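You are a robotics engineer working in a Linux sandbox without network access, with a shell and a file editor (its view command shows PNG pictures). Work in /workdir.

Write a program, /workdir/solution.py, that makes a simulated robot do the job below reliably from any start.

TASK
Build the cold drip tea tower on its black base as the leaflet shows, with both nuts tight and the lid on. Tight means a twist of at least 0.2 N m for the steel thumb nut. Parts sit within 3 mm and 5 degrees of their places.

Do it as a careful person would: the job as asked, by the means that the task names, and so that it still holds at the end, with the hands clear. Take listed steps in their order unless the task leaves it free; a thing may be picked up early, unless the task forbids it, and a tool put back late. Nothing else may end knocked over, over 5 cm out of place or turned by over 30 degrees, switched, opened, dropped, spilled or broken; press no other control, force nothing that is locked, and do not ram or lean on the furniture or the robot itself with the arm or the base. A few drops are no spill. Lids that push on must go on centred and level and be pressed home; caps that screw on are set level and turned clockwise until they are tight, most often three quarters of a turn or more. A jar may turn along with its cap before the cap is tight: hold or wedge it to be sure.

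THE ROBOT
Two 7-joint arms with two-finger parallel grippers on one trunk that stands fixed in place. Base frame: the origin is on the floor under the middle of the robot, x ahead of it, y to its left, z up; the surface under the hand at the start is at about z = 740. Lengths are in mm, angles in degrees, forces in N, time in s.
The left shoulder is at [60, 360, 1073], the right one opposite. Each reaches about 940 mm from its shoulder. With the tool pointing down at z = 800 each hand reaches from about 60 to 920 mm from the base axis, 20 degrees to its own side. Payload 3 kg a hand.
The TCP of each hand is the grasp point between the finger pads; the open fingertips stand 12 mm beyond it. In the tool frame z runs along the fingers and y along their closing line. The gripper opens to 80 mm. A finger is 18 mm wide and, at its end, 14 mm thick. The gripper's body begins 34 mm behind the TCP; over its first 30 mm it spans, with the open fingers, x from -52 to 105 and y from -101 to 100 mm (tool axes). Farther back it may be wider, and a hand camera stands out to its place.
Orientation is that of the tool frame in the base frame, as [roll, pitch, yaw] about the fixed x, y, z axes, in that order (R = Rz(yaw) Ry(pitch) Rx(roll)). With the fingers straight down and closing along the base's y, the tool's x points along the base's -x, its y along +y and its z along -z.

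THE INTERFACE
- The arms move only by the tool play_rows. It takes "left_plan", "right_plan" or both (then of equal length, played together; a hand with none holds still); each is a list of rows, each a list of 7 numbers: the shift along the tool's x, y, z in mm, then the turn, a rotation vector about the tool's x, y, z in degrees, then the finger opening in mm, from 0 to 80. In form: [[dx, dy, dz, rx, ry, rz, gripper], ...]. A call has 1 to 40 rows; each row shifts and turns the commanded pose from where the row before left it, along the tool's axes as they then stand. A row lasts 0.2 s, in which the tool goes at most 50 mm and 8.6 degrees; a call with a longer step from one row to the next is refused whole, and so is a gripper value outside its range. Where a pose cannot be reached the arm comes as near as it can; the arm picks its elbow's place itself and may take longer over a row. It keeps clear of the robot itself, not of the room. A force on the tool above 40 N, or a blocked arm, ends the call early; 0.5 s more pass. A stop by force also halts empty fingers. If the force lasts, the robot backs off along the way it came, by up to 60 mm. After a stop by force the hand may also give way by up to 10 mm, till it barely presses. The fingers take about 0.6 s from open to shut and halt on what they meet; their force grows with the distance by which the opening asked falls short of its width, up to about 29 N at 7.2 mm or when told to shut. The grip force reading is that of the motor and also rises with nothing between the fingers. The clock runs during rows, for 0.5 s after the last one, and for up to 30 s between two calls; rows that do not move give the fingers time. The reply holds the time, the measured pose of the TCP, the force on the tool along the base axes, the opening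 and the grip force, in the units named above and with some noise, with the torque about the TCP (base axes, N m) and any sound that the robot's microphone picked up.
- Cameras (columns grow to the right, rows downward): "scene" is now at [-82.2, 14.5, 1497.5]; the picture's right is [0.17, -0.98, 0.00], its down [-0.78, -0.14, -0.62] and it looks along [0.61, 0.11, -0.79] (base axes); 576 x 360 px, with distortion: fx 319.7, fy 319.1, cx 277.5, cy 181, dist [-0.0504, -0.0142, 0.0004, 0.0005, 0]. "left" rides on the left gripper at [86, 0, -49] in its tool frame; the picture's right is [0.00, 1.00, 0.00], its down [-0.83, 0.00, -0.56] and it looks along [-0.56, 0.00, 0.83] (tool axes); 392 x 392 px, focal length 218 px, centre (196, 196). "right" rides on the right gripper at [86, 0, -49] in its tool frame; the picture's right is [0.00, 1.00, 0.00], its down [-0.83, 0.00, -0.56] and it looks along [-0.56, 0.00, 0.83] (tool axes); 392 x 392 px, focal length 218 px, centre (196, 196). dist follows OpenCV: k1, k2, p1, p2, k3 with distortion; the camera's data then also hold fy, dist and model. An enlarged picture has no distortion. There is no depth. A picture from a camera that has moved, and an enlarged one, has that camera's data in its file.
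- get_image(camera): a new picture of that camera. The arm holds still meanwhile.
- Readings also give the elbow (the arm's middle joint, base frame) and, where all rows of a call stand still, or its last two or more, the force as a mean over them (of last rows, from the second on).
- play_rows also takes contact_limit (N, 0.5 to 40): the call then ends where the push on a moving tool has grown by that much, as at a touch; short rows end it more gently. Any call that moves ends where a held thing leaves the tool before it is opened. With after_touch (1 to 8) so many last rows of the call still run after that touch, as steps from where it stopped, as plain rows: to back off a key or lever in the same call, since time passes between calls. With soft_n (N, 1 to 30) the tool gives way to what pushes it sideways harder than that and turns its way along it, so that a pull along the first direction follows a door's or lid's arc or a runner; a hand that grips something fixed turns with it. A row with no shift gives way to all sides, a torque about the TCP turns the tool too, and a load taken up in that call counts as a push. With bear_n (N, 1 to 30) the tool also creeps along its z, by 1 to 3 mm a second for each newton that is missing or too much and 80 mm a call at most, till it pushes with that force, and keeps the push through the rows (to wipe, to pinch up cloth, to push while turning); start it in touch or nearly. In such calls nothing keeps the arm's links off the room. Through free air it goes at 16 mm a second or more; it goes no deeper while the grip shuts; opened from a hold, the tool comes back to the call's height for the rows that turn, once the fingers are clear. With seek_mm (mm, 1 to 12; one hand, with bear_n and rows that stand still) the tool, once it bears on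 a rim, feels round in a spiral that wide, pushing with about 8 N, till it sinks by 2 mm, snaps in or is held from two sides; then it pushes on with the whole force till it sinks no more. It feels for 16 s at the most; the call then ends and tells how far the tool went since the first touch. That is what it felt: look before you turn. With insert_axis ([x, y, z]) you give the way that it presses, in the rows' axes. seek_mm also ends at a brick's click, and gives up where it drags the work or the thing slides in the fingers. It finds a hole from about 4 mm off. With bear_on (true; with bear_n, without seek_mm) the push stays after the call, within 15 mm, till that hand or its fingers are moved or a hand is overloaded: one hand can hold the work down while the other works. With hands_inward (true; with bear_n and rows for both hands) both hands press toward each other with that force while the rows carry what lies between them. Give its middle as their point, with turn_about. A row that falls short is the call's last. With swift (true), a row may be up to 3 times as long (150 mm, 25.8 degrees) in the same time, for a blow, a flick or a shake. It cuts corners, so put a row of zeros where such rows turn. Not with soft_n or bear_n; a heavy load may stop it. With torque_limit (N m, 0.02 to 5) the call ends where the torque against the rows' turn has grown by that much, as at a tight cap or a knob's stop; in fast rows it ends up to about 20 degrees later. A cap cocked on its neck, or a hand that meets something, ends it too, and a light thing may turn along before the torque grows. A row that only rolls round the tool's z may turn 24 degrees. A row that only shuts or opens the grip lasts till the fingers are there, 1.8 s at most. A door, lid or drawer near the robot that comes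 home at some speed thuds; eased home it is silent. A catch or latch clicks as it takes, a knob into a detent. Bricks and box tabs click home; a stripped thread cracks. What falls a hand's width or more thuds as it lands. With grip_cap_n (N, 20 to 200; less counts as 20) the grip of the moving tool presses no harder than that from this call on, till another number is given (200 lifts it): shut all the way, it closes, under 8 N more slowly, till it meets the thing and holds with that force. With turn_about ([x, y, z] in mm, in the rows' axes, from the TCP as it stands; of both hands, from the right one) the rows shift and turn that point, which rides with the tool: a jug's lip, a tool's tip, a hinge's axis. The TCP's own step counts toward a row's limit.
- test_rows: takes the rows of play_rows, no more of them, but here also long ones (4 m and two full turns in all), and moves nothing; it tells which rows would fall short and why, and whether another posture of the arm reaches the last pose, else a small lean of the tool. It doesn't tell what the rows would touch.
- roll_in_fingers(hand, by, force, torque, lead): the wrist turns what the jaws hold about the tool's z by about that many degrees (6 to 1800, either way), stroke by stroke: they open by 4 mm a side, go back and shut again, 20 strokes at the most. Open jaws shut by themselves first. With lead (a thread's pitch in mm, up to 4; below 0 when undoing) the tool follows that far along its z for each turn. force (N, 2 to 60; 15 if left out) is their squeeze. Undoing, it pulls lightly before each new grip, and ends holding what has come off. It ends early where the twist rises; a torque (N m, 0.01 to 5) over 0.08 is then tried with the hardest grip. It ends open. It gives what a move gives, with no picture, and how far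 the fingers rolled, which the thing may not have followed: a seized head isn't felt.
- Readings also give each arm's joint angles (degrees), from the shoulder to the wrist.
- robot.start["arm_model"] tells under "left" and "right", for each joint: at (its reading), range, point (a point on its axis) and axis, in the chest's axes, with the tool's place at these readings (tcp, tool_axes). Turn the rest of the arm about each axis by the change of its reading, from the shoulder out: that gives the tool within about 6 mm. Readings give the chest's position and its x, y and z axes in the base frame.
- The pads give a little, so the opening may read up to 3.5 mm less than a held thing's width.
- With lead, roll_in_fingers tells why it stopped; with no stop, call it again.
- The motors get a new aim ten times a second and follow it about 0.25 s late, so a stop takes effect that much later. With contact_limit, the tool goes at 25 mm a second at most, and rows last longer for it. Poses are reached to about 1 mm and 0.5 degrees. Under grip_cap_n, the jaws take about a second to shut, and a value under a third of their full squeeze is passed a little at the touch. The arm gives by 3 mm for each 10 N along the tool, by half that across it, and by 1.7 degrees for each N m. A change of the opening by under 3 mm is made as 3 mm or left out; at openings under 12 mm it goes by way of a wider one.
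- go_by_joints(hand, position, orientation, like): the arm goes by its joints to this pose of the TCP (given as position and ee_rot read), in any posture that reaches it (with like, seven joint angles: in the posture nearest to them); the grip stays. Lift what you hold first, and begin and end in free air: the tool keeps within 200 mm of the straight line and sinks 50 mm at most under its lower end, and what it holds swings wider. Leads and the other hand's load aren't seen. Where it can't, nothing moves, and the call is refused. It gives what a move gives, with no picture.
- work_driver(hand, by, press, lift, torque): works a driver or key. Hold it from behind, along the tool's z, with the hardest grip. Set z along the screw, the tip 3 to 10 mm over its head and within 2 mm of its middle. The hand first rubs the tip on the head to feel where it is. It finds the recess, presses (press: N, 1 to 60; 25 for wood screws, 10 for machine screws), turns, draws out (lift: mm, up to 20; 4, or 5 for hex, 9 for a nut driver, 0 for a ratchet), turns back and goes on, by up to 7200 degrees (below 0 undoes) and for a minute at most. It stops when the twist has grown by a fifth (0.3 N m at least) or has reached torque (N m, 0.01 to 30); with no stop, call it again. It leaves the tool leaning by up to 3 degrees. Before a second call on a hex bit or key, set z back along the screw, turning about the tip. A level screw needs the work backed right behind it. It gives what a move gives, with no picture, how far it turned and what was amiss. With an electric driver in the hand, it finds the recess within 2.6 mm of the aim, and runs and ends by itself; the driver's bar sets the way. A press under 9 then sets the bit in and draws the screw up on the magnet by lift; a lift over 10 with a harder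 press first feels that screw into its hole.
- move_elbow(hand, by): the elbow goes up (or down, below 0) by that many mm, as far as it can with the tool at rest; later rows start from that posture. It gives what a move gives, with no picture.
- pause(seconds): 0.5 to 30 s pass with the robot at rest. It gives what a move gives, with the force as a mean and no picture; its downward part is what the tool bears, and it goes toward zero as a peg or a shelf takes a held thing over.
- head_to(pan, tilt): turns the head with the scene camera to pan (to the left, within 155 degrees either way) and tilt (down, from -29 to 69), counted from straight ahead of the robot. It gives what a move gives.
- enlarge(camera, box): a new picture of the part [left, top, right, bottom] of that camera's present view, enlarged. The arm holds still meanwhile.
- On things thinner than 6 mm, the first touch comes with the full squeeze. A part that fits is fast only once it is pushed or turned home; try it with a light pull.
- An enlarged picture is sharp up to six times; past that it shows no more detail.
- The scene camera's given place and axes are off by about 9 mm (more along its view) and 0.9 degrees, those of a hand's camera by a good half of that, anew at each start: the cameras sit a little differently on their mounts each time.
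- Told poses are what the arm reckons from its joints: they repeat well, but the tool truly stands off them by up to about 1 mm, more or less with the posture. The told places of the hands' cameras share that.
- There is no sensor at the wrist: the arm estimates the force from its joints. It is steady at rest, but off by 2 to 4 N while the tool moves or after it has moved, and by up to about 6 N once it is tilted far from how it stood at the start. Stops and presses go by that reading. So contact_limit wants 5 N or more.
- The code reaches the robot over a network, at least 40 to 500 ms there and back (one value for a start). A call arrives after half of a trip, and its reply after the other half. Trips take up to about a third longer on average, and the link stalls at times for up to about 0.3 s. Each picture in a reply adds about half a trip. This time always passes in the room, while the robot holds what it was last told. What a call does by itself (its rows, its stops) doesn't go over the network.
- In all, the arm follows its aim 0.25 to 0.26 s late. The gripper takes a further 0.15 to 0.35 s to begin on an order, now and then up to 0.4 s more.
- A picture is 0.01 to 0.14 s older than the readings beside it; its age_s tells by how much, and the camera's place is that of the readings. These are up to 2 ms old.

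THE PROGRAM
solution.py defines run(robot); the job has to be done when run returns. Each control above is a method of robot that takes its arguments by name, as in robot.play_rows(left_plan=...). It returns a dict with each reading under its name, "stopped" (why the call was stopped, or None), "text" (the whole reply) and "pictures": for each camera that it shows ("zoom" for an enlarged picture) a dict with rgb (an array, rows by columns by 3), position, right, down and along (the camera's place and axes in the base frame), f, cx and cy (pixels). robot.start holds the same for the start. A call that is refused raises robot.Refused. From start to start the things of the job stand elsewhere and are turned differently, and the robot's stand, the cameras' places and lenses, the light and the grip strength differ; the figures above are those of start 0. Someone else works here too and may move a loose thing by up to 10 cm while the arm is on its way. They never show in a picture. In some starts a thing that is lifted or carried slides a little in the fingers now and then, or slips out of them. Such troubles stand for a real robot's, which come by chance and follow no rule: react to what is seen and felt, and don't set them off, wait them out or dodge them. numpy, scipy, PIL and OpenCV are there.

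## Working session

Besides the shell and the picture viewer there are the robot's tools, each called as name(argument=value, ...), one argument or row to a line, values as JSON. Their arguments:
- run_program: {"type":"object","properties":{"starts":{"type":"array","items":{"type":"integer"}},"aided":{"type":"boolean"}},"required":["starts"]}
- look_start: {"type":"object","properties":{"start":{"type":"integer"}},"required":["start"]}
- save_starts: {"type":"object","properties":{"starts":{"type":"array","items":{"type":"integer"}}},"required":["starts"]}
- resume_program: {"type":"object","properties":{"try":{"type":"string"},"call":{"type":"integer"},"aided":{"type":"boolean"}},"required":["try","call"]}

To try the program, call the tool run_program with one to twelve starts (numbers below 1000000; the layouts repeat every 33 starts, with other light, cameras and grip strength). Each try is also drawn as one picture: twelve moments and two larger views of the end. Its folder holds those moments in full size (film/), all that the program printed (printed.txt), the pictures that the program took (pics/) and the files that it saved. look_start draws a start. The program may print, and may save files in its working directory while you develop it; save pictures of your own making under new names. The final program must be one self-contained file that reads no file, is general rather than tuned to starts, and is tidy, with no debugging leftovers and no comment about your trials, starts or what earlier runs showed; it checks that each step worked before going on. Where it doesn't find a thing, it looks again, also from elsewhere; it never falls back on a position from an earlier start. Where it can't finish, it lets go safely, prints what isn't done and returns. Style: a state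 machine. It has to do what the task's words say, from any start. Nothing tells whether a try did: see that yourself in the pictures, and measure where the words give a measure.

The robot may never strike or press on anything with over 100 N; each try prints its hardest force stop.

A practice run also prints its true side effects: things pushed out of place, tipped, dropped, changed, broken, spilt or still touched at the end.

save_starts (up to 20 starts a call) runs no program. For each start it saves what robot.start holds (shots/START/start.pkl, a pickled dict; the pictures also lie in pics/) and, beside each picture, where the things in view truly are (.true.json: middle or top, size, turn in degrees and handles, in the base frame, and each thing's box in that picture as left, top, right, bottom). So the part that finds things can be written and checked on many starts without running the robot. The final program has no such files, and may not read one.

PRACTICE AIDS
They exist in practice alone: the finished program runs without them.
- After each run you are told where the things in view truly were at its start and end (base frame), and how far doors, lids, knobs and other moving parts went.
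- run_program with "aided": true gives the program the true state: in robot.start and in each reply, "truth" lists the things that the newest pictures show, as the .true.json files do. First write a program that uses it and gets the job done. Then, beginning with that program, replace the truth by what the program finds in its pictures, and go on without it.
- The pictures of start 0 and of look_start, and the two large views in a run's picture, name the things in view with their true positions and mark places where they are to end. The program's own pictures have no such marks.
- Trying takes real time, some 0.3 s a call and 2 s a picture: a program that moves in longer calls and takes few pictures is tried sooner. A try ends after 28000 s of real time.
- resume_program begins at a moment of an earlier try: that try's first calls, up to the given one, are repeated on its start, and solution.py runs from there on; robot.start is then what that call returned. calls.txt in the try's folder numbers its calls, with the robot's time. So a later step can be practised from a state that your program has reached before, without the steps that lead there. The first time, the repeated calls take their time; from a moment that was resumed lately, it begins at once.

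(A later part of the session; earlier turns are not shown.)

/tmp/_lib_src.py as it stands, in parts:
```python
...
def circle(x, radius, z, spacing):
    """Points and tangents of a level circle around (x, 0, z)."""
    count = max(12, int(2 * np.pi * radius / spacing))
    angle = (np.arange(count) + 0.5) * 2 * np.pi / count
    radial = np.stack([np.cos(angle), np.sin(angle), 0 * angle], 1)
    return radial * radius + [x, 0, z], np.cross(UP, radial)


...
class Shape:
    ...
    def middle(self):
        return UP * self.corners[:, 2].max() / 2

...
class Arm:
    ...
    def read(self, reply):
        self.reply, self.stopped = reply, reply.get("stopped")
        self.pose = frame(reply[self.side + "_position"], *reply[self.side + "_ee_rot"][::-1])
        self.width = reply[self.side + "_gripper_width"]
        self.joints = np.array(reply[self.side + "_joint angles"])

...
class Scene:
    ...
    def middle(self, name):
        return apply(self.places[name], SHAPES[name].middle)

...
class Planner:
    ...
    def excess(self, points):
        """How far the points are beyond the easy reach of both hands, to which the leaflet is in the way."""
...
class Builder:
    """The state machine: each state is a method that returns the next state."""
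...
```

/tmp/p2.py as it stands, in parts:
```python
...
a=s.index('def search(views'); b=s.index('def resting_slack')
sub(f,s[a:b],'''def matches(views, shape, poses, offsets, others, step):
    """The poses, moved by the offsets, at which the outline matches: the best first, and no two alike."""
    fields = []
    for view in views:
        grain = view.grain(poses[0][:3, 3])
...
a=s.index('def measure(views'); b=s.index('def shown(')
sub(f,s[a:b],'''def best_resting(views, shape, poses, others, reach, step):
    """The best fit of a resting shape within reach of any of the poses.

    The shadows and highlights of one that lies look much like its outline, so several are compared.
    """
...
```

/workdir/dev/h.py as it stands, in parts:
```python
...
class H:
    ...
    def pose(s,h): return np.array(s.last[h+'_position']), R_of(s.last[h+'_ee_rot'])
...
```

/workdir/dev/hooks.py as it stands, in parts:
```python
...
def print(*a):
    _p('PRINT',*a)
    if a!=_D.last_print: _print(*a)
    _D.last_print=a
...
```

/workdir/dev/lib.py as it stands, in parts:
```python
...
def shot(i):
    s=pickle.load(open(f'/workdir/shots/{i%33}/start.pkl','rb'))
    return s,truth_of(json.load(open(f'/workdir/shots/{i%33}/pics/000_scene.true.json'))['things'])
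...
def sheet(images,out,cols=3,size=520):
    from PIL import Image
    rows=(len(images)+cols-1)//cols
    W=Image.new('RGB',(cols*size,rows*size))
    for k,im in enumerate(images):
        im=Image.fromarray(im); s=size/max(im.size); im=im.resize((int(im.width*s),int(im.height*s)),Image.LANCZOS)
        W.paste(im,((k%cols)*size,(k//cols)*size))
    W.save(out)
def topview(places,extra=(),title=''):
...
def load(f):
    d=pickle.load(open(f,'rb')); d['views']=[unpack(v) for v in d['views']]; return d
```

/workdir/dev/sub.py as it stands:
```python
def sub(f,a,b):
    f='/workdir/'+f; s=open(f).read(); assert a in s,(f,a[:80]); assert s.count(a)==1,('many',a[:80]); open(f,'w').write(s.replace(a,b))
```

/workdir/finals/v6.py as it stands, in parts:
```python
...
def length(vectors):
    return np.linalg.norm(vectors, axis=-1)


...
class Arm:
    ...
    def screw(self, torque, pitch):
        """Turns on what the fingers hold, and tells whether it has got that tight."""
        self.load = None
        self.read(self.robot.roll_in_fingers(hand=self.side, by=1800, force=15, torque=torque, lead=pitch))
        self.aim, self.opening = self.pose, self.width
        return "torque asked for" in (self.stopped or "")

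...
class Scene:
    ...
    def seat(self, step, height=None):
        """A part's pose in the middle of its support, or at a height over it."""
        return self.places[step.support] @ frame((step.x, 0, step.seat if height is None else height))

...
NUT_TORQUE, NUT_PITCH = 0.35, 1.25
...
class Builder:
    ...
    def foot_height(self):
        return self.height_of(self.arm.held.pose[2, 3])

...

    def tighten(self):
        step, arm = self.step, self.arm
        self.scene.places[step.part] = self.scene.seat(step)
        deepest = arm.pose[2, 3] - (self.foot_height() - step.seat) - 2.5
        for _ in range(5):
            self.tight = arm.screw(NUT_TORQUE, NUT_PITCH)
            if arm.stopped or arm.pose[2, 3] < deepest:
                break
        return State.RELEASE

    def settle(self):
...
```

```bash
cd /workdir && cat src/a_geometry.py | sed -n 1,125p; grep -n "PALM\|HOUSING" src/b_shapes.py
```

```text
"""Builds the cold drip tea tower in the order of its leaflet.

The job is a state machine (class Builder).  Parts are found by colour, measured by fitting
their outlines to the hand cameras' pictures, and moved along paths that are checked against a
model of both the arm and the things on the table.  Lengths are in mm, angles in degrees.
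"""
import enum
import functools
import itertools
from collections import Counter, namedtuple

import cv2
import numpy as np
from scipy.spatial.transform import Rotation

TABLE = 740.0
UP = np.array([0.0, 0.0, 1.0])


class Trouble(Exception):
    """A step did not work as it should."""


# ---------------------------------------------------------------------------------------------
# Poses: 4 x 4 matrices
# ---------------------------------------------------------------------------------------------

def rotation(vector):
    return Rotation.from_rotvec(vector, degrees=True).as_matrix()


def rotation_vector(matrix):
    return Rotation.from_matrix(matrix).as_rotvec(degrees=True)


def pose_of(position, axes):
    pose = np.zeros(np.shape(position)[:-1] + (4, 4))
    pose[..., :3, :3], pose[..., :3, 3], pose[..., 3, 3] = axes, position, 1
    return pose


def frame(position=(0, 0, 0), yaw=0.0, pitch=0.0, roll=0.0):
    return pose_of(position, Rotation.from_euler("xyz", [roll, pitch, yaw], degrees=True).as_matrix())


def inverse(pose):
    return pose_of(-pose[:3, :3].T @ pose[:3, 3], pose[:3, :3].T)


def apply(pose, points):
    return np.asarray(points) @ pose[:3, :3].T + pose[:3, 3]


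def shifted(pose, offset):
    return pose_of(pose[..., :3, 3] + offset, pose[..., :3, :3])


def motion(six):
    """The pose made of a shift (the first three numbers) and a rotation vector."""
    return pose_of(six[:3], rotation(six[3:]))


def length(vectors):
    return np.linalg.norm(vectors, axis=-1)


def unit(vectors):
    return vectors / np.maximum(length(vectors), 1e-9)[..., None]


def bearing(vector):
    return float(np.degrees(np.arctan2(vector[1], vector[0])))


def wrapped(angle, period=360.0):
    return (angle + period / 2) % period - period / 2


def lean(pose):
    """The angle between a pose's z axis and the vertical."""
    return float(np.degrees(np.arccos(np.clip(pose[2, 2], -1, 1))))


def apart(first, second):
    """The distance and the angle between two poses."""
    between = inverse(first) @ second
    return float(length(between[:3, 3])), float(length(rotation_vector(between[:3, :3])))


def posture(pose):
    """0 for a thing that stands, 1 for one that lies, 2 for one that is upside down."""
    return int(lean(pose) > 10) + int(lean(pose) > 170)


def turned_by(pose, yaw):
    """The pose turned about the vertical through its origin."""
    return pose_of(pose[:3, 3], rotation(yaw * UP) @ pose[:3, :3])


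def span(reach, step):
    count = int(reach / step)
    return np.arange(-count, count + 1) * step


def grid(*axes):
    return np.stack(np.meshgrid(*axes, indexing="ij"), -1).reshape(-1, len(axes)).astype(float)


POINTING_DOWN = frame(pitch=180)


def tool_pose(position, yaw, tilt=0.0):
    """Fingers down, with the camera looking towards yaw; tilt leans the fingers that way."""
    return frame(position, yaw, -tilt) @ POINTING_DOWN


def way_out(tools):
    """The steepest direction in which each finger stays in its own plane."""
    return unit(UP - tools[..., 2:3, 1] * tools[..., :3, 1])


def backed(tools, way):
    return shifted(tools, np.asarray(way)[..., None] * way_out(tools))


287:HOUSING = Shape().box((-20, -103, -112), (20, 103, -34))
288:PALM = (Shape().box((-20, -103, -112), (20, 103, -34)).cylinder(32, -112, -90).cylinder(45, -170, -112)
```

```bash
cd /workdir && export OMP_NUM_THREADS=1 && cat dev/lib.py | head -60; cat src/e_scene.py | sed -n 1,236p
```

```text
import pickle,json,time,sys,glob,os
_src=''.join(open(f).read()+'\n' for f in sorted(glob.glob('/workdir/src/*.py')))
open('/tmp/_lib_src.py','w').write(_src)
exec(compile(_src,'/tmp/_lib_src.py','exec'))
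np.set_printoptions(precision=2,suppress=True,linewidth=200)
NAMES={'tea tower base':'base','amber tea flask':'flask','green leaf glass':'green glass','blue water glass':'blue glass','dark lower shelf':'dark shelf','pale upper shelf':'pale shelf','leaf sieve':'sieve','wooden tower lid':'lid','steel thumb nut':'first nut','tea tower leaflet':'leaflet'}
def truth_of(things):
    T={}
    for t in things:
        n=NAMES.get(t['name'])
        if n is None: continue
        if n in T: n='second nut'
        T[n]=frame([*t['centre'][:2],t['centre'][2]-t['size'][2]/2],t['yaw'])
    return T
def shot(i):
    s=pickle.load(open(f'/workdir/shots/{i%33}/start.pkl','rb'))
    return s,truth_of(json.load(open(f'/workdir/shots/{i%33}/pics/000_scene.true.json'))['things'])
def overlay(view, bodies, others=(), scale=2, colours=((255,0,255),(0,255,255),(255,255,0),(255,0,0))):
    im=cv2.resize(view.rgb,None,fx=scale,fy=scale,interpolation=cv2.INTER_CUBIC).copy()
    for k,b in enumerate(bodies):
        pts,_=view.outline(b,[o for o in list(others)+list(bodies) if o is not b])
        for u,v in view.project(pts)*scale:
            cv2.circle(im,(int(u*8-4),int(v*8-4)),6,colours[k%len(colours)],-1,cv2.LINE_AA,3)
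    return im
def sheet(images,out,cols=3,size=520):
    from PIL import Image
    rows=(len(images)+cols-1)//cols
    W=Image.new('RGB',(cols*size,rows*size))
    for k,im in enumerate(images):
        im=Image.fromarray(im); s=size/max(im.size); im=im.resize((int(im.width*s),int(im.height*s)),Image.LANCZOS)
        W.paste(im,((k%cols)*size,(k//cols)*size))
    W.save(out)
def topview(places,extra=(),title=''):
    im=np.full((700,700,3),255,np.uint8)
    def px(p): return np.stack([350-(p[...,1]-50)*0.7,700-(p[...,0]-100)*0.7],-1)
    for n,p in places.items():
        for h in SHAPES[n].hulls:
            cv2.polylines(im,[cv2.convexHull(px(apply(p,h)).astype(np.int32))],True,(0,0,0),1)
        cv2.putText(im,n,tuple(px(p[:3,3]).astype(int).tolist()),0,0.45,(200,0,0),1)
    for b in extra:
        for h in b.shape.hulls:
            cv2.polylines(im,[cv2.convexHull(px(apply(b.pose,h)).astype(np.int32))],True,(0,0,255),1)
    for y in (360,-360): cv2.circle(im,tuple(px(np.array([60,y])).astype(int).tolist()),int(800*0.7),(0,160,0),1)
    cv2.putText(im,title,(5,20),0,0.7,(0,0,0),2)
    return im
def unpack(d):
    cam=Camera(); cam.mount=d['mount']; cam.tints=list(d['tints'])
    t=d['told']; v=View(dict(rgb=d['rgb'],right=t[:3,0],down=t[:3,1],along=t[:3,2],position=t[:3,3],f=d['focal'][0],cx=d['centre'][0],cy=d['centre'][1]),cam)
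    v.nominal=d['nominal']; v.pose=v.nominal@cam.mount; v.eye=v.pose[:3,3]; v.tool=d['tool']
    v.riders=[Body(s,inverse(CAMERA_MOUNT)) for s in (HOUSING,finger_shape(round(d['width'])))]
    return v
def load(f):
    d=pickle.load(open(f,'rb')); d['views']=[unpack(v) for v in d['views']]; return d
# ---------------------------------------------------------------------------------------------
# The things on the table
# ---------------------------------------------------------------------------------------------

# A part goes into its support at x along it.  Its foot meets the support at the height "entry"
# and comes to rest at the height "seat", where it is pressed with "press" N.  The fingertips
# have to stay over the height "rim".  Heights are counted from the support's foot.
# A shelf may be borrowed before its turn, to rake in a part that is out of reach; "rakes" names that.
Step = namedtuple("Step", "part support x entry seat press rim rakes", defaults=(TOUCH, 0.0, None))
NUT_SEAT = UPPER_SHOULDER + SHELF_THICKNESS
STEPS = (
    Step("flask", "base", 0.0, RING_TOP, PLATE_TOP),
    Step("dark shelf", "base", 0.0, UPPER_SHOULDER, LOWER_SHOULDER),
    Step("green glass", "dark shelf", 0.0, SHELF_THICKNESS, SHELF_THICKNESS - SPIGOT),
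    Step("sieve", "green glass", 0.0, GREEN_HEIGHT, GREEN_FLOOR, rim=GREEN_HEIGHT),
    Step("pale shelf", "base", 0.0, POST_TOP, UPPER_SHOULDER),
    Step("first nut", "base", -POST_X, POST_TOP, NUT_SEAT),
    Step("second nut", "base", POST_X, POST_TOP, NUT_SEAT),
    Step("blue glass", "pale shelf", 0.0, SHELF_THICKNESS, SHELF_THICKNESS - SPIGOT),
    Step("lid", "blue glass", 0.0, BLUE_HEIGHT, BLUE_HEIGHT - LID_PLUG, press=12.0),
)
# The plainest parts are looked for first, so that the others cannot be mistaken for them.
SEARCH_ORDER = ("blue glass", "green glass", "flask", "pale shelf", "dark shelf", "lid", "sieve",
                "first nut", "second nut")
WORK_AREA = ((170, -520), (1040, 560))
SEEN = 0.5                  # the least match of a thing that counts as seen


def kind(name):
    return name.split()[-1]


def away_from(points, shape, fits):
    """The fits that do not have the shape's middle at one of the points."""
    return [fit for fit in fits if all(length(apply(fit.pose, shape.middle) - at) > 12 for at in points)]


class Scene:
    """Where the things are thought to be."""

    def __init__(self):
        self.places = {}            # the pose of each thing that has been found and is not held
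        self.built = []             # the parts that are in the tower and have been checked
        self.table = None           # the outline of the table top
        self.clutter = None         # a cloud for the strange things around a part that is out of reach
        self.disturbed = False      # whether parts may have fallen over
        self.mistakes = []          # points where the next part was not, though it had seemed so

    def body(self, name):
        return Body(SHAPES[name], self.places[name])

    def middle(self, name):
        return apply(self.places[name], SHAPES[name].middle)

    def bodies(self, *left_out):
        return [self.body(name) for name in self.places if name not in left_out]

    def tower(self):
        return [self.body(name) for name in ["base", *self.built]]

    def over_base(self, point, margin=0.0):
        return (abs(apply(inverse(self.places["base"]), point)[:2]) < np.add((90, 60), margin)).all()

    def tower_top(self):
        return corners_of(*(body for body in self.bodies() if self.over_base(body.pose[:3, 3])))[:, 2].max()

    def seat(self, step, height=None):
        """A part's pose in the middle of its support, or at a height over it."""
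        return self.places[step.support] @ frame((step.x, 0, step.seat if height is None else height))

    def place(self, step):
        """The point where a part's foot belongs, however its support sits in the tower."""
        return np.r_[apply(self.places["base"], (step.x, 0, 0))[:2], self.seat(step)[2, 3]]

    def in_seat(self, step, pose):
        """Whether a part at that pose has entered its seat."""
        foot = inverse(self.seat(step, step.entry)) @ pose
        return length(foot[:2, 3]) < 4 and step.seat - step.entry - 4 < foot[2, 3] < -2 and lean(foot) < 10

    def put(self, name, pose):
        """Notes a thing's pose; the whole tower goes along with any of its parts."""
        old = self.places.get(name, pose)
        pose = SHAPES[name].aligned(pose, old)
        if name == "base" or name in self.built:
            turn = bearing(pose[:3, 0]) - bearing(old[:3, 0]) if SHAPES[name].symmetry == 180 else 0.0
            change = frame((*pose[:2, 3], 0), turn) @ frame((*-old[:2, 3], 0))
            for member in {"base", *self.built} & set(self.places):
                self.places[member] = change @ self.places[member]
        if name not in self.places or name not in ("base", *self.built):
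            self.places[name] = pose

    def target(self, name):
        """The shape by which a thing is measured, and the bodies that may hide it."""
        if name == "base":
            return Tower(self.tower()), self.bodies("base", *self.built)
        return SHAPES[name], self.bodies(name)

    def accept(self, name, views, fits, held=()):
        """Notes the fit that matches best, if it matches well enough, and tells whether it does."""
        shape, others = self.target(name)
        twins = [self.middle(other) for other in self.places if other != name and kind(other) == kind(name)]
        fits = away_from(twins, shape, fits)
        bodies = [Body(shape, fit.pose) for fit in fits]
        matches = np.array([fit.quality for fit in fits])
        for index in np.flatnonzero(matches > SEEN - 0.2):
            matches[index] += 0.2 * colour_match(views, bodies[index], [*others, *held])
            if shape.colour == "edge":      # steel mirrors the table, which blurs its outline
                matches[index] += 0.15 * bareness(views, bodies[index], [*others, *held])
        if matches.max(initial=0) < SEEN:
            return False
        # Of two outlines that both match, the longer one explains more of the picture.
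        sizes = [sum(len(view.outline(body, others)[0]) for view in views) for body in bodies]
        self.put(name, fits[np.argmax((matches - SEEN) * sizes)].pose)
        return True

    def find_table(self, views):
        chart = Chart(views, self.bodies(), cell=8.0)
        seen = cv2.morphologyEx(np.uint8(chart.layer("table", 0) > 0.5), cv2.MORPH_OPEN, np.ones((5, 5)))
        things = [body.pose[:2, 3] for body in self.bodies()]
        self.table = cv2.convexHull(np.float32([*chart.cells[seen > 0], *things]))

    def find_clutter(self, views, around):
        points = Chart(views, self.bodies(), around[:2] - 220, around[:2] + 220, cell=3.0).borders()[::2]
        self.clutter = np.vstack([np.column_stack([points + z * UP, np.full(len(points), 6.0)])
                                  for z in (8, 35, 60, 85)])

    def on_table(self, point, margin):
        return cv2.pointPolygonTest(self.table, (float(point[0]), float(point[1])), True) > margin

    def find_leaflet(self, views):
        others = self.bodies("leaflet")
        for rough in Chart(views, others, cell=4.0).candidates(SHAPES["leaflet"], 1):
            if rough.quality > 0.4:
                leaflet = Body(SHAPES["leaflet"], rough.pose)
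                self.places["leaflet"] = measure(views, leaflet, others, reach=45.0, turn=7.0).pose

    def find(self, name, views, around=None, fallen=False, reach=150.0):
        """Looks for a thing on the table, everywhere or around a point, standing or also fallen."""
        shape, others = self.target(name)
        low, high = WORK_AREA if around is None else (around[:2] - reach - 120, around[:2] + reach + 120)
        allowed = None if around is None else lambda cells: length(cells - around[:2]) < reach
        chart = Chart(views, others, low, high)
        standing = [(measure(views, Body(shape, rough.pose), others, reach=9.0), rough.quality)
                    for rough in chart.candidates(shape, 5, allowed)]
        standing = [(fit.quality + colours, fit) for fit, colours in standing if fit.quality > SEEN - 0.15]
        fits = [max(standing, key=lambda entry: entry[0])[1]] if standing else []
        if fallen:
            for point in chart.blobs(shape, 10 if shape.colour == "edge" else 3, allowed):
                fits += measure_fallen(views, shape, point, others) if self.on_table(point, -10) else []
            fits = [fit for fit in fits if self.on_table(apply(fit.pose, shape.middle), 0)]
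        return self.accept(name, views, away_from(self.mistakes, shape, fits))

    def find_all(self, step, views):
        """Looks for every thing whose place is not known, and tells whether all of them are known now."""
        if self.disturbed:
            self.locate("base", views)
            for name in self.review(views):
                del self.places[name]
        if "leaflet" not in self.places:
            self.find_leaflet(views)
        for name in SEARCH_ORDER:
            if name not in self.places:
                self.find(name, views, fallen=self.disturbed)
        if self.disturbed and step.part not in self.places and not self.find_in_tower(step, views):
            self.find_on_top(step.part, views)
        self.find_table(views)
        return len(self.places) == len(SHAPES)

    def find_on_top(self, name, views):
        """Looks for a part on the base plate and the shelves; their own edges match half of any outline."""
        (shape, others), fits = self.target(name), []
        for board in (body for body in others if body.shape.symmetry == 180):
            x, y, top = board.shape.boxes[0][1]
            for spot in grid((-0.7 * x, 0, 0.7 * x), (-y / 2, y / 2) if y > 36 else [0], [top]):
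                fits += measure_fallen(views, shape, apply(board.pose, spot), others, 36.0)
        fits = [fit for fit in fits if fit.quality > SEEN + 0.1]
        return self.accept(name, views, away_from(self.mistakes, shape, fits))

    def find_in_tower(self, step, views):
        """Looks for a part in its seat, or caught on the way into it."""
        shape, others = self.target(step.part)
        seated = measure(views, Body(shape, self.seat(step)), others, 3.0, 2.0)
        offsets = grid(span(3, 1.5), span(3, 1.5), np.arange(0, step.entry - step.seat + 4, 1.5))
        rough = next(search(views, shape, [seated.pose], offsets, others, 1.5))
        slack = resting_slack(shape, rough, side=1.0, height=3.0, tilt=3.0)
        caught = refine(views, Body(shape, rough), others, slack)
        return self.accept(step.part, views, [caught if caught.quality > seated.quality + 0.1 else seated])

    def confirm(self, name, views, held=()):
        """Measures a thing where it is thought to be, and tells whether it is there."""
        shape, others = self.target(name)
        body, others = Body(shape, self.places[name]), [*others, *held]
        fit = measure(views, body, others, 12.0)
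        if name == "base" and not shown(views, body, others, 0.45):
            # A sliver of the tower tells little about its turn, so that is kept if it still matches.
            unturned = best_resting(views, shape, [body.pose], others, 4.0, 1.0, turn=0.02)
            fit = unturned if unturned.quality > fit.quality - 0.08 else fit
        return self.accept(name, views, [fit], held)

    def inspect(self, name, views):
        """Decides anew in which way a part rests where it is."""
        (shape, others), body = self.target(name), self.body(name)
        point = np.r_[self.middle(name)[:2], lowest(body.pose, shape.corners)]
        fits = [measure(views, body, others), *measure_fallen(views, shape, point, others, 18.0)]
        if len(shape.leans) > 1 and point[2] < TABLE + PLATE_TOP + 5 and overlap(body, others) > -10:
            fits += measure_propped(views, shape, point, others)
        return self.accept(name, views, fits)

    def locate(self, name, views, held=()):
        """Measures a thing; if it has been moved, looks around for it."""
        return self.confirm(name, views, held) or self.find(name, views, self.places[name][:3, 3])

    def recheck(self, name, views, held, doubt):
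        """Locates a thing, but keeps its known pose if the pictures differ from it by less than the doubt."""
        known, found = self.body(name), self.locate(name, views, held)
        if length(corners_of(self.body(name)) - corners_of(known)).max() < doubt:
            self.places[name] = known.pose
        return found

    def review(self, views, held=()):
        """Locates the parts for later steps that the pictures show well, and names those that are gone."""
        gone = []
        for name in (step.part for step in STEPS[len(self.built) + 1:] if step.part in self.places):
            if shown(views, self.body(name), [*self.bodies(name), *held]):
                doubt = min(length(view.eye - self.places[name][:3, 3]) for view in views) / 30
                gone += [] if self.recheck(name, views, held, doubt) else [name]
        return gone

    def adjust(self, name, views, held):
        """Corrects a thing's pose by what little of it the pictures show; tells whether it is there."""
        body = self.body(name)
        slack = resting_slack(*body, side=0.8, height=0.2, turn=0.15)
        fit = refine(views, body, [*self.bodies(name), *held], slack, (1.6, 1.1, 0.7))
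        if fit.quality > 0.4:
            self.put(name, fit.pose)
        return fit.quality > 0.4
```

```bash
cd /workdir && export OMP_NUM_THREADS=1 && cat > dev/t51.py <<'EOF'
exec(open('/workdir/dev/lib.py').read())
d=load('/workdir/runs/052_start5037/d016_clutter.pkl')
s,T=shot(5037%33)
class R: start=s
b=Builder(R); b.scene.places=d['places']; b.scene.clutter=d['clutter']
b.scene.table=cv2.convexHull(np.float32([[200,-400],[1100,-400],[1100,440],[200,440]]))
print({k:v[:3,3].round() for k,v in d['places'].items()})
m=b.scene.middle('flask'); print(m,b.planner.excess(m))
im=topview(b.scene.places,[],'5037')
for p in d['clutter'][:len(d['clutter'])//4]:
    cv2.circle(im,(int(350-(p[1]-50)*0.7),int(700-(p[0]-100)*0.7)),1,(255,0,255),-1)
sheet([im]+[v.rgb for v in d['views']],'/workdir/v/a.png',3,600)
EOF
python3 dev/t51.py
```

```text
{'base': array([395., -22., 740.]), 'leaflet': array([731., 383., 741.]), 'blue glass': array([345., 164., 740.]), 'green glass': array([829.,  91., 740.]), 'pale shelf': array([741., 111., 739.]), 'dark shelf': array([ 779., -141.,  739.]), 'lid': array([536., 206., 739.]), 'sieve': array([538.,  80., 739.]), 'first nut': array([337., 258., 740.]), 'second nut': array([612., 157., 739.]), 'flask': array([972., 158., 738.])}
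[971.84 157.89 770.68] 73.92171038762638
```

View /workdir/v/a.png

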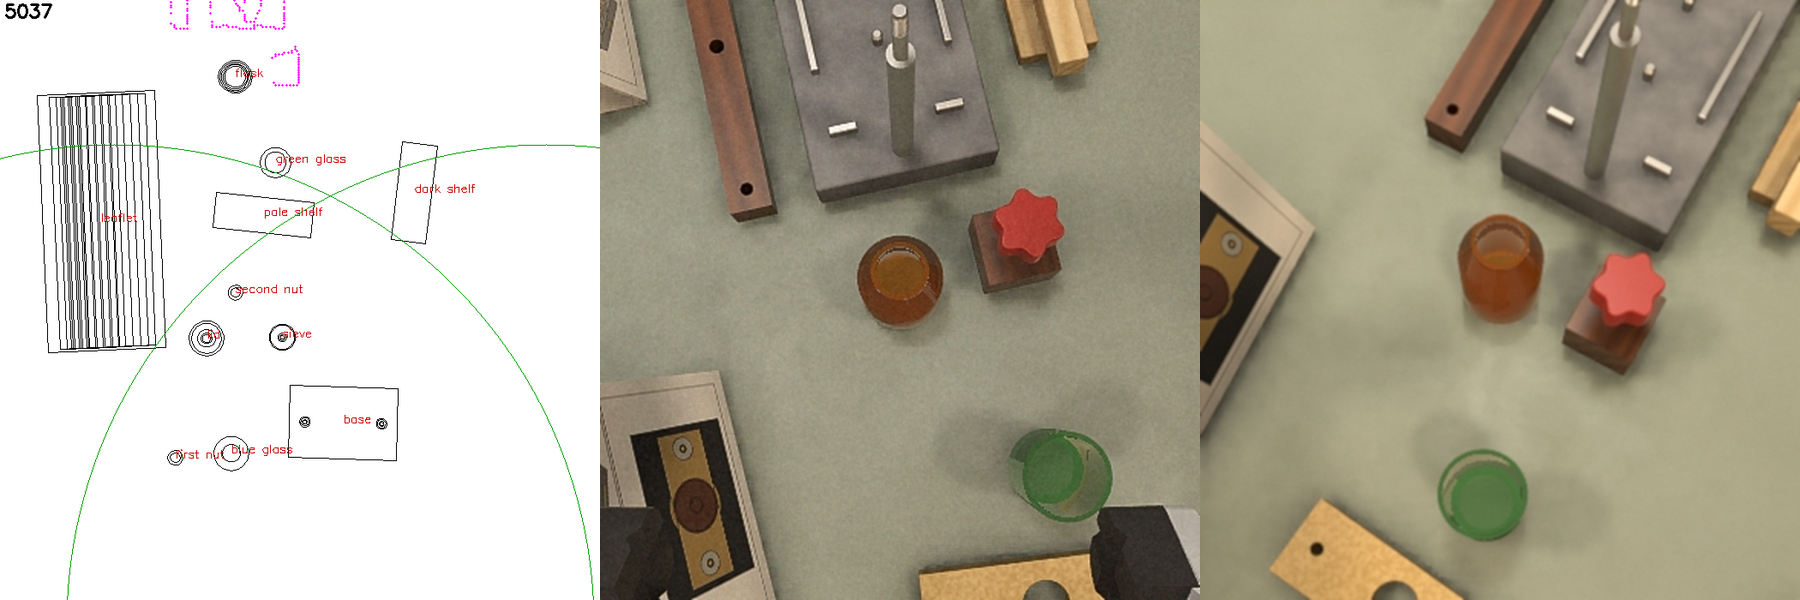

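```bash
cd /workdir && grep -n -i "roll_in" runs/052_start5046/log.txt | cut -c1-700; echo; grep -h -i "roll_in" runs/052_start5098/log.txt | cut -c1-500
```

```text
223:[ 620.0 c296]     roll_in_fingers l [470.1, 8.3, 969.7] [179.5, 0.5, -47.6] F [0.2, 2.0, -2.6] M [-0.18, 0.04, -0.02] w 38.8 j [11, 7, 30, 126, -4, 48, -184]  ['fingers rolled: 1150.0', 'strokes: 7']
224:[ 682.1 c297]     roll_in_fingers l [469.5, 8.3, 966.4] [-179.6, 0.3, -48.3] F [1.4, 0.9, 1.0] M [-0.17, 0.03, -0.08] w 37.7 j [9, 8, 32, 127, -6, 47, -183]  ['fingers rolled: 900.0', 'strokes: 6']
225:[ 706.9 c298]     roll_in_fingers l [469.5, 8.3, 966.3] [180.0, 0.0, 64.0] F [1.4, 1.6, 0.0] M [-0.18, 0.12, -0.09] w 37.9 j [16, 7, 24, 127, -4, 47, -72] the twist at the wrist rose to the torque asked for ['fingers rolled: 124.0', 'strokes: 3']
255:[ 842.9 c337]     roll_in_fingers r [597.9, 1.1, 970.4] [179.8, -0.5, 81.7] F [-0.1, 0.8, 0.5] M [0.17, -0.06, -0.09] w 38.8 j [68, 28, -39, 102, 21, 57, 119]  ['fingers rolled: 1200.0', 'strokes: 7']
256:[ 905.9 c338]     roll_in_fingers r [597.9, 0.2, 968.5] [180.0, -0.2, 81.0] F [1.7, 0.3, -0.3] M [0.14, 0.06, -0.16] w 37.7 j [69, 29, -41, 102, 22, 57, 119]  ['fingers rolled: 900.0', 'strokes: 6']
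257:[ 974.6 c339]     roll_in_fingers r [589.8, -5.0, 969.6] [-179.9, 0.8, -170.4] F [0.6, 0.8, -0.2] M [0.04, -0.09, -0.03] w 37.8 j [30, 21, 4, 106, -2, 53, 26]  ['fingers rolled: 417.0', 'strokes: 7']
258:[ 990.8 c340]     roll_in_fingers r [584.6, -1.7, 966.4] [179.8, 0.3, 169.8] F [1.3, -0.3, -2.3] M [0.22, 0.1, 0.01] w 0.0 j [33, 21, 2, 106, -1, 53, 45] the grip shut on nothing ['fingers rolled: 11.0', 'strokes: 1']
278:[1058.0 c365]     roll_in_fingers l [606.9, 0.2, 965.8] [-179.9, 0.1, 19.2] F [0.3, 1.9, -0.1] M [-0.2, 0.09, 0.05] w 39.0 j [15, 26, 21, 101, -11, 56, -121] the twist at the wrist rose to the torque asked for ['fingers rolled: 262.0', 'strokes: 4']

[ 502.8 c270]     roll_in_fingers r [443.8, 84.2, 970.0] [-179.2, -0.3, 120.6] F [0.1, 0.0, -0.6] M [0.0, -0.03, -0.03] w 37.7 j [44, 14, 5, 116, -1, 51, 109]  ['fingers rolled: 1170.0', 'strokes: 7']
[ 565.6 c271]     roll_in_fingers r [443.6, 84.7, 966.8] [-179.0, -0.3, 130.8] F [1.1, -0.1, 0.5] M [0.14, 0.04, -0.03] w 37.7 j [39, 14, 10, 116, -3, 51, 100]  ['fingers rolled: 890.0', 'strokes: 6']
[ 634.7 c272]     roll_in_fingers r [443.3, 84.7, 966.3] [-179.5, -0.5, 130.8] F [-0.2, -0.4, 0.6] M [0.13, -0.11, -0.04] w 37.3 j [38, 14, 11, 117, -3, 50, 100]  ['fingers rolled: 900.0', 'strokes: 6']
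[ 684.9 c273]     roll_in_fingers r [443.7, 84.4, 966.5] [-179.7, 0.8, 19.8] F [1.7, 2.5, 0.8] M [-0.26, 0.02, -0.04] w 39.6 j [9, 18, 42, 116, -15, 52, -141] the twist at the wrist rose to the torque asked for ['fingers rolled: 288.0', 'strokes: 6']
[ 789.5 c303]     roll_in_fingers r [571.9, 85.3, 968.2] [179.6, 0.2, 117.6] F [1.5, -1.0, -0.3] M [0.11, 0.12, -0.13] w 37.8 j [44, 28, -4, 95, 2, 57, 102]  ['fingers rolled: 990.0', 'strokes: 7']
[ 851.1 c304]     roll_in_fingers r [571.7, 86.3, 964.8] [179.8, 0.8, 117.3] F [0.3, -0.2, -0.2] M [0.03, -0.06, -0.02] w 37.8 j [43, 29, -2, 94, 0, 57, 104]  ['fingers rolled: 900.0', 'strokes: 6']
[ 898.4 c305]     roll_in_fingers r [571.9, 86.2, 963.0] [180.0, 0.0, -115.5] F [-0.1, 1.3, -0.3] M [-0.11, -0.04, -0.04] w 37.7 j [26, 30, 18, 94, -11, 58, -17] the twist at the wrist rose to the torque asked for ['fingers rolled: 410.0', 'strokes: 5']
```

```bash
cd /workdir && cat dev/hooks.py | head -90
```

```text
# ============================ development hooks (not part of the final program) ================
import pickle as _pickle, time as _time, traceback as _tb, os as _os
from PIL import Image as _Image
np.set_printoptions(precision=2, suppress=True, linewidth=220)
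_NAMES={'tea tower base':'base','amber tea flask':'flask','green leaf glass':'green glass','blue water glass':'blue glass','dark lower shelf':'dark shelf','pale upper shelf':'pale shelf','leaf sieve':'sieve','wooden tower lid':'lid','steel thumb nut':'nut','tea tower leaflet':'leaflet'}
class _D: last_print=None; state=''; t=0; calls=0; pics=0; builder=None; log=[]; truth=[]; n=0; last=None
_LOG=open('log.txt','w'); _print=print
def _p(*a): _print(f'[{_D.t:6.1f} c{_D.calls}]',*a,file=_LOG,flush=True)
def print(*a):
    _p('PRINT',*a)
    if a!=_D.last_print: _print(*a)
    _D.last_print=a
class _Robot:
    def __init__(s,r): s._r=r; s.start=r.start; s.Refused=r.Refused
    def __getattr__(s,k):
        f=getattr(s._r,k)
        def g(**kw):
            try: res=f(**kw)
            except s._r.Refused as e:
                _p('REFUSED',k,e,{a:np.round(b,1) for a,b in kw.items() if a in('position','orientation','like')}); raise
            _D.calls+=1; _D.t=res.get('t',_D.t)
            if k in('get_image','enlarge'):
                _D.pics+=1
                if 'truth' in res: _D.truth=res['truth']
                return res
            _D.last=res
            side=kw.get('hand') or ('left' if 'left_plan' in kw else 'right')
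            extra=[l for l in res['text'].split('\n') if l and not l.startswith(('stopped','t:','left_','right_','chest','head','left joints','right joints','truth'))]
            if k!='head_to' and (VERBOSE or extra or res['stopped']):
                rows=kw.get(side+'_plan')
                _p('   ',k if not rows else f'rows{len(rows)}',side[0],res[side+'_position'],res[side+'_ee_rot'],'F',res[side+'_wrist_force'],'M',res[side+'_moment'],'w',res[side+'_gripper_width'],'j',[int(round(j)) for j in res[side+'_joint angles']],(res['stopped'] or '').replace('the force on the tool changed by as much as was asked','TOUCH').split('; the commanded')[0],[e for e in extra if e not in _D.log] or '')
                _D.log=[e for e in extra if 'so far' in e]
            return res
        return g
def _pose(p): return f'{p[:3,3]} yaw {bearing(p[:3,0]):.2f} lean {lean(p):.2f}'
def _overlay(view,bodies,others,tag):
    im=cv2.resize(view.rgb,None,fx=2,fy=2,interpolation=cv2.INTER_CUBIC).copy()
    for b in bodies:
        pts,_=view.outline(b,others)
        for u,v in view.project(pts)*2: cv2.circle(im,(int(u*8-4),int(v*8-4)),6,(255,0,255),-1,cv2.LINE_AA,3)
    _D.n+=1; _Image.fromarray(im).save(f'o{_D.n:03d}_{tag.replace(" ","_")}.jpg',quality=85)
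def _name(shape): return next((n for n,s in SHAPES.items() if s is shape),'base' if isinstance(shape,Tower) else '?')
def _pack(v): return dict(rgb=v.rgb,told=v.told,focal=v.focal,centre=v.centre,nominal=v.nominal,mount=v.camera.mount,tints=list(v.camera.tints),tool=getattr(v,'tool',None),width=getattr(v,'width',80))
def _dump(kind,**kw):
    for k in ('views',):
        kw[k]=[_pack(v) for v in kw[k]]
    kw['places']=dict(_D.builder.scene.places); kw['built']=list(_D.builder.scene.built); kw['truth']=_D.truth
    _pickle.dump(kw,open(f'd{_D.n:03d}_{kind}.pkl','wb'))
def _true(name,pose):
    c=[t for t in _D.truth if _NAMES.get(t['name']) and _NAMES[t['name']] in name]
    if not c: return ''
    mid=apply(pose,[0,0,SHAPES[name].corners[:,2].max()/2])
    t=min(c,key=lambda t:length(np.array(t['centre'])-mid))
    return f"| truth-est {np.array(t['centre'])-mid} yaw {t['yaw']} tilt {t.get('tilt')}"
def _wrap(owner,name,after):
    f=getattr(owner,name) if not isinstance(owner,dict) else owner[name]
    def g(*a,**k):
        r=f(*a,**k); after(r,*a,**k); return r
    if isinstance(owner,dict): owner[name]=g
    else: setattr(owner,name,g)
_G=globals()
def _a_look(r,arm,*a,**k): r.width=arm.width
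_wrap(Arm,'look',_a_look)
def _a_held(r,view,load):
    n=_name(load.shape); d=r.pose@inverse(load.pose)
    _p('  held',n,f'q {r.quality:.2f} foot {r.pose[:3,3]} moved {r.pose[:3,3]-load.pose[:3,3]} turn {rotation_vector(d[:3,:3])}',_true(n,view.tool@r.pose))
    _overlay(view,[Body(load.shape,view.tool@r.pose)],[],'held_'+n); _dump('held',views=[view],name=n,prior=load.pose,fit=tuple(r))
_wrap(_G,'measure_held',_a_held)
_accept=Scene.accept
def _acc(s,name,views,fits,held=()):
    old=s.places.get(name); shape,others=s.target(name); before=dict(s.places)
    r=_accept(s,name,views,fits,held)
    if not fits: _p('  accept',name,'no fits'); return r
    best=max(fits,key=lambda f:f.quality); pose=s.places[name] if r and name not in s.built else best.pose
    caller=__import__('sys')._getframe(1).f_code.co_name
    if caller!='confirm' or name==(_D.builder.steps[0].part if _D.builder.steps else '') or name=='base' or not r or apart(old,pose)[0]>2:
        _p('  accept',caller,name,r,'q',np.array(sorted([f.quality for f in fits])[::-1][:4]),f'col {colour_match(views,Body(shape,best.pose),[*others,*held]):.2f}',_pose(pose),'moved',pose[:3,3]-old[:3,3] if old is not None else '',_true(name,pose))
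        v=(clearest(views,Body(shape,pose),others,1) or views)[0]
        _overlay(v,[Body(shape,pose)],[*others,*held],caller+'_'+name)
        if len(views)==1: _dump('measure',views=views,name=name,prior=old,fit=tuple(best),before=before,held=[(_name(o.shape),o.pose) for o in held])
    return r
Scene.accept=_acc
_adjust=Scene.adjust
def _adj(s,name,views,held):
    old=s.places[name]; r=_adjust(s,name,views,held); new=s.places[name]
    _p('  adjust',name,r,_pose(new),'moved',new[:3,3]-old[:3,3],_true(name,new)); _overlay(views[0],[s.body(name)],s.bodies(name)+held,'adjust_'+name)
    return r
Scene.adjust=_adj
```

```bash
cd /workdir && export OMP_NUM_THREADS=1 && python3 - <<'EOF'
exec(open('/workdir/dev/sub.py').read())
sub('src/g_task.py','''    def tighten(self):
        step, arm = self.step, self.arm
        self.scene.places[step.part] = self.scene.seat(step)
        deepest = arm.pose[2, 3] - (self.foot_height() - step.seat) - 2.5
        for _ in range(5):
            self.tight = arm.screw(NUT_TORQUE, NUT_PITCH)
            if arm.stopped or arm.pose[2, 3] < deepest:
                break
''','''    def tighten(self):
        """Turns the nut down till it is tight, or till the hand is no longer where the nut can be."""
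        step, arm = self.step, self.arm
        self.scene.places[step.part] = self.scene.seat(step)
        axis, deepest = arm.pose[:2, 3], arm.pose[2, 3] - (self.foot_height() - step.seat) - 2.5
        for _ in range(5):
            self.tight = arm.screw(NUT_TORQUE, NUT_PITCH)
            if arm.stopped or arm.pose[2, 3] < deepest or length(arm.pose[:2, 3] - axis) > 4:
                break
''')
EOF
awk 'length>110' src/*.py; python3 dev/dry.py all "range(0,3)"; python3 build.py final && cp solution.py finals/v7.py && rm -rf finals/src_v7 && cp -r src finals/src_v7 && diff finals/v6.py solution.py; grep -n "open(\|pickle\|truth" solution.py
```

```text
0 21s c356 sw171 dark:l*58/18/L0 pale:r*58/18/L0 pale:r58/0/L0 blue:r*58/22/L0   | 
1 31s c396 sw186 dark:l*58/33/L0 green:l*52/45/L0 pale:l*58/33/L0 pale:r58/0/L0 first :l*25/15/L0 second:r*25/22/L0   | 
2 29s c366 sw180 flask:l*56/15/L0 green:l*52/38/L0 pale:r58/0/L0 second:l*25/30/L0   | 
2507 lines
2417a2418
>         """Turns the nut down till it is tight, or till the hand is no longer where the nut can be."""
2420c2421
<         deepest = arm.pose[2, 3] - (self.foot_height() - step.seat) - 2.5
---
>         axis, deepest = arm.pose[:2, 3], arm.pose[2, 3] - (self.foot_height() - step.seat) - 2.5
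2423c2424
<             if arm.stopped or arm.pose[2, 3] < deepest:
---
>             if arm.stopped or arm.pose[2, 3] < deepest or length(arm.pose[:2, 3] - axis) > 4:
```

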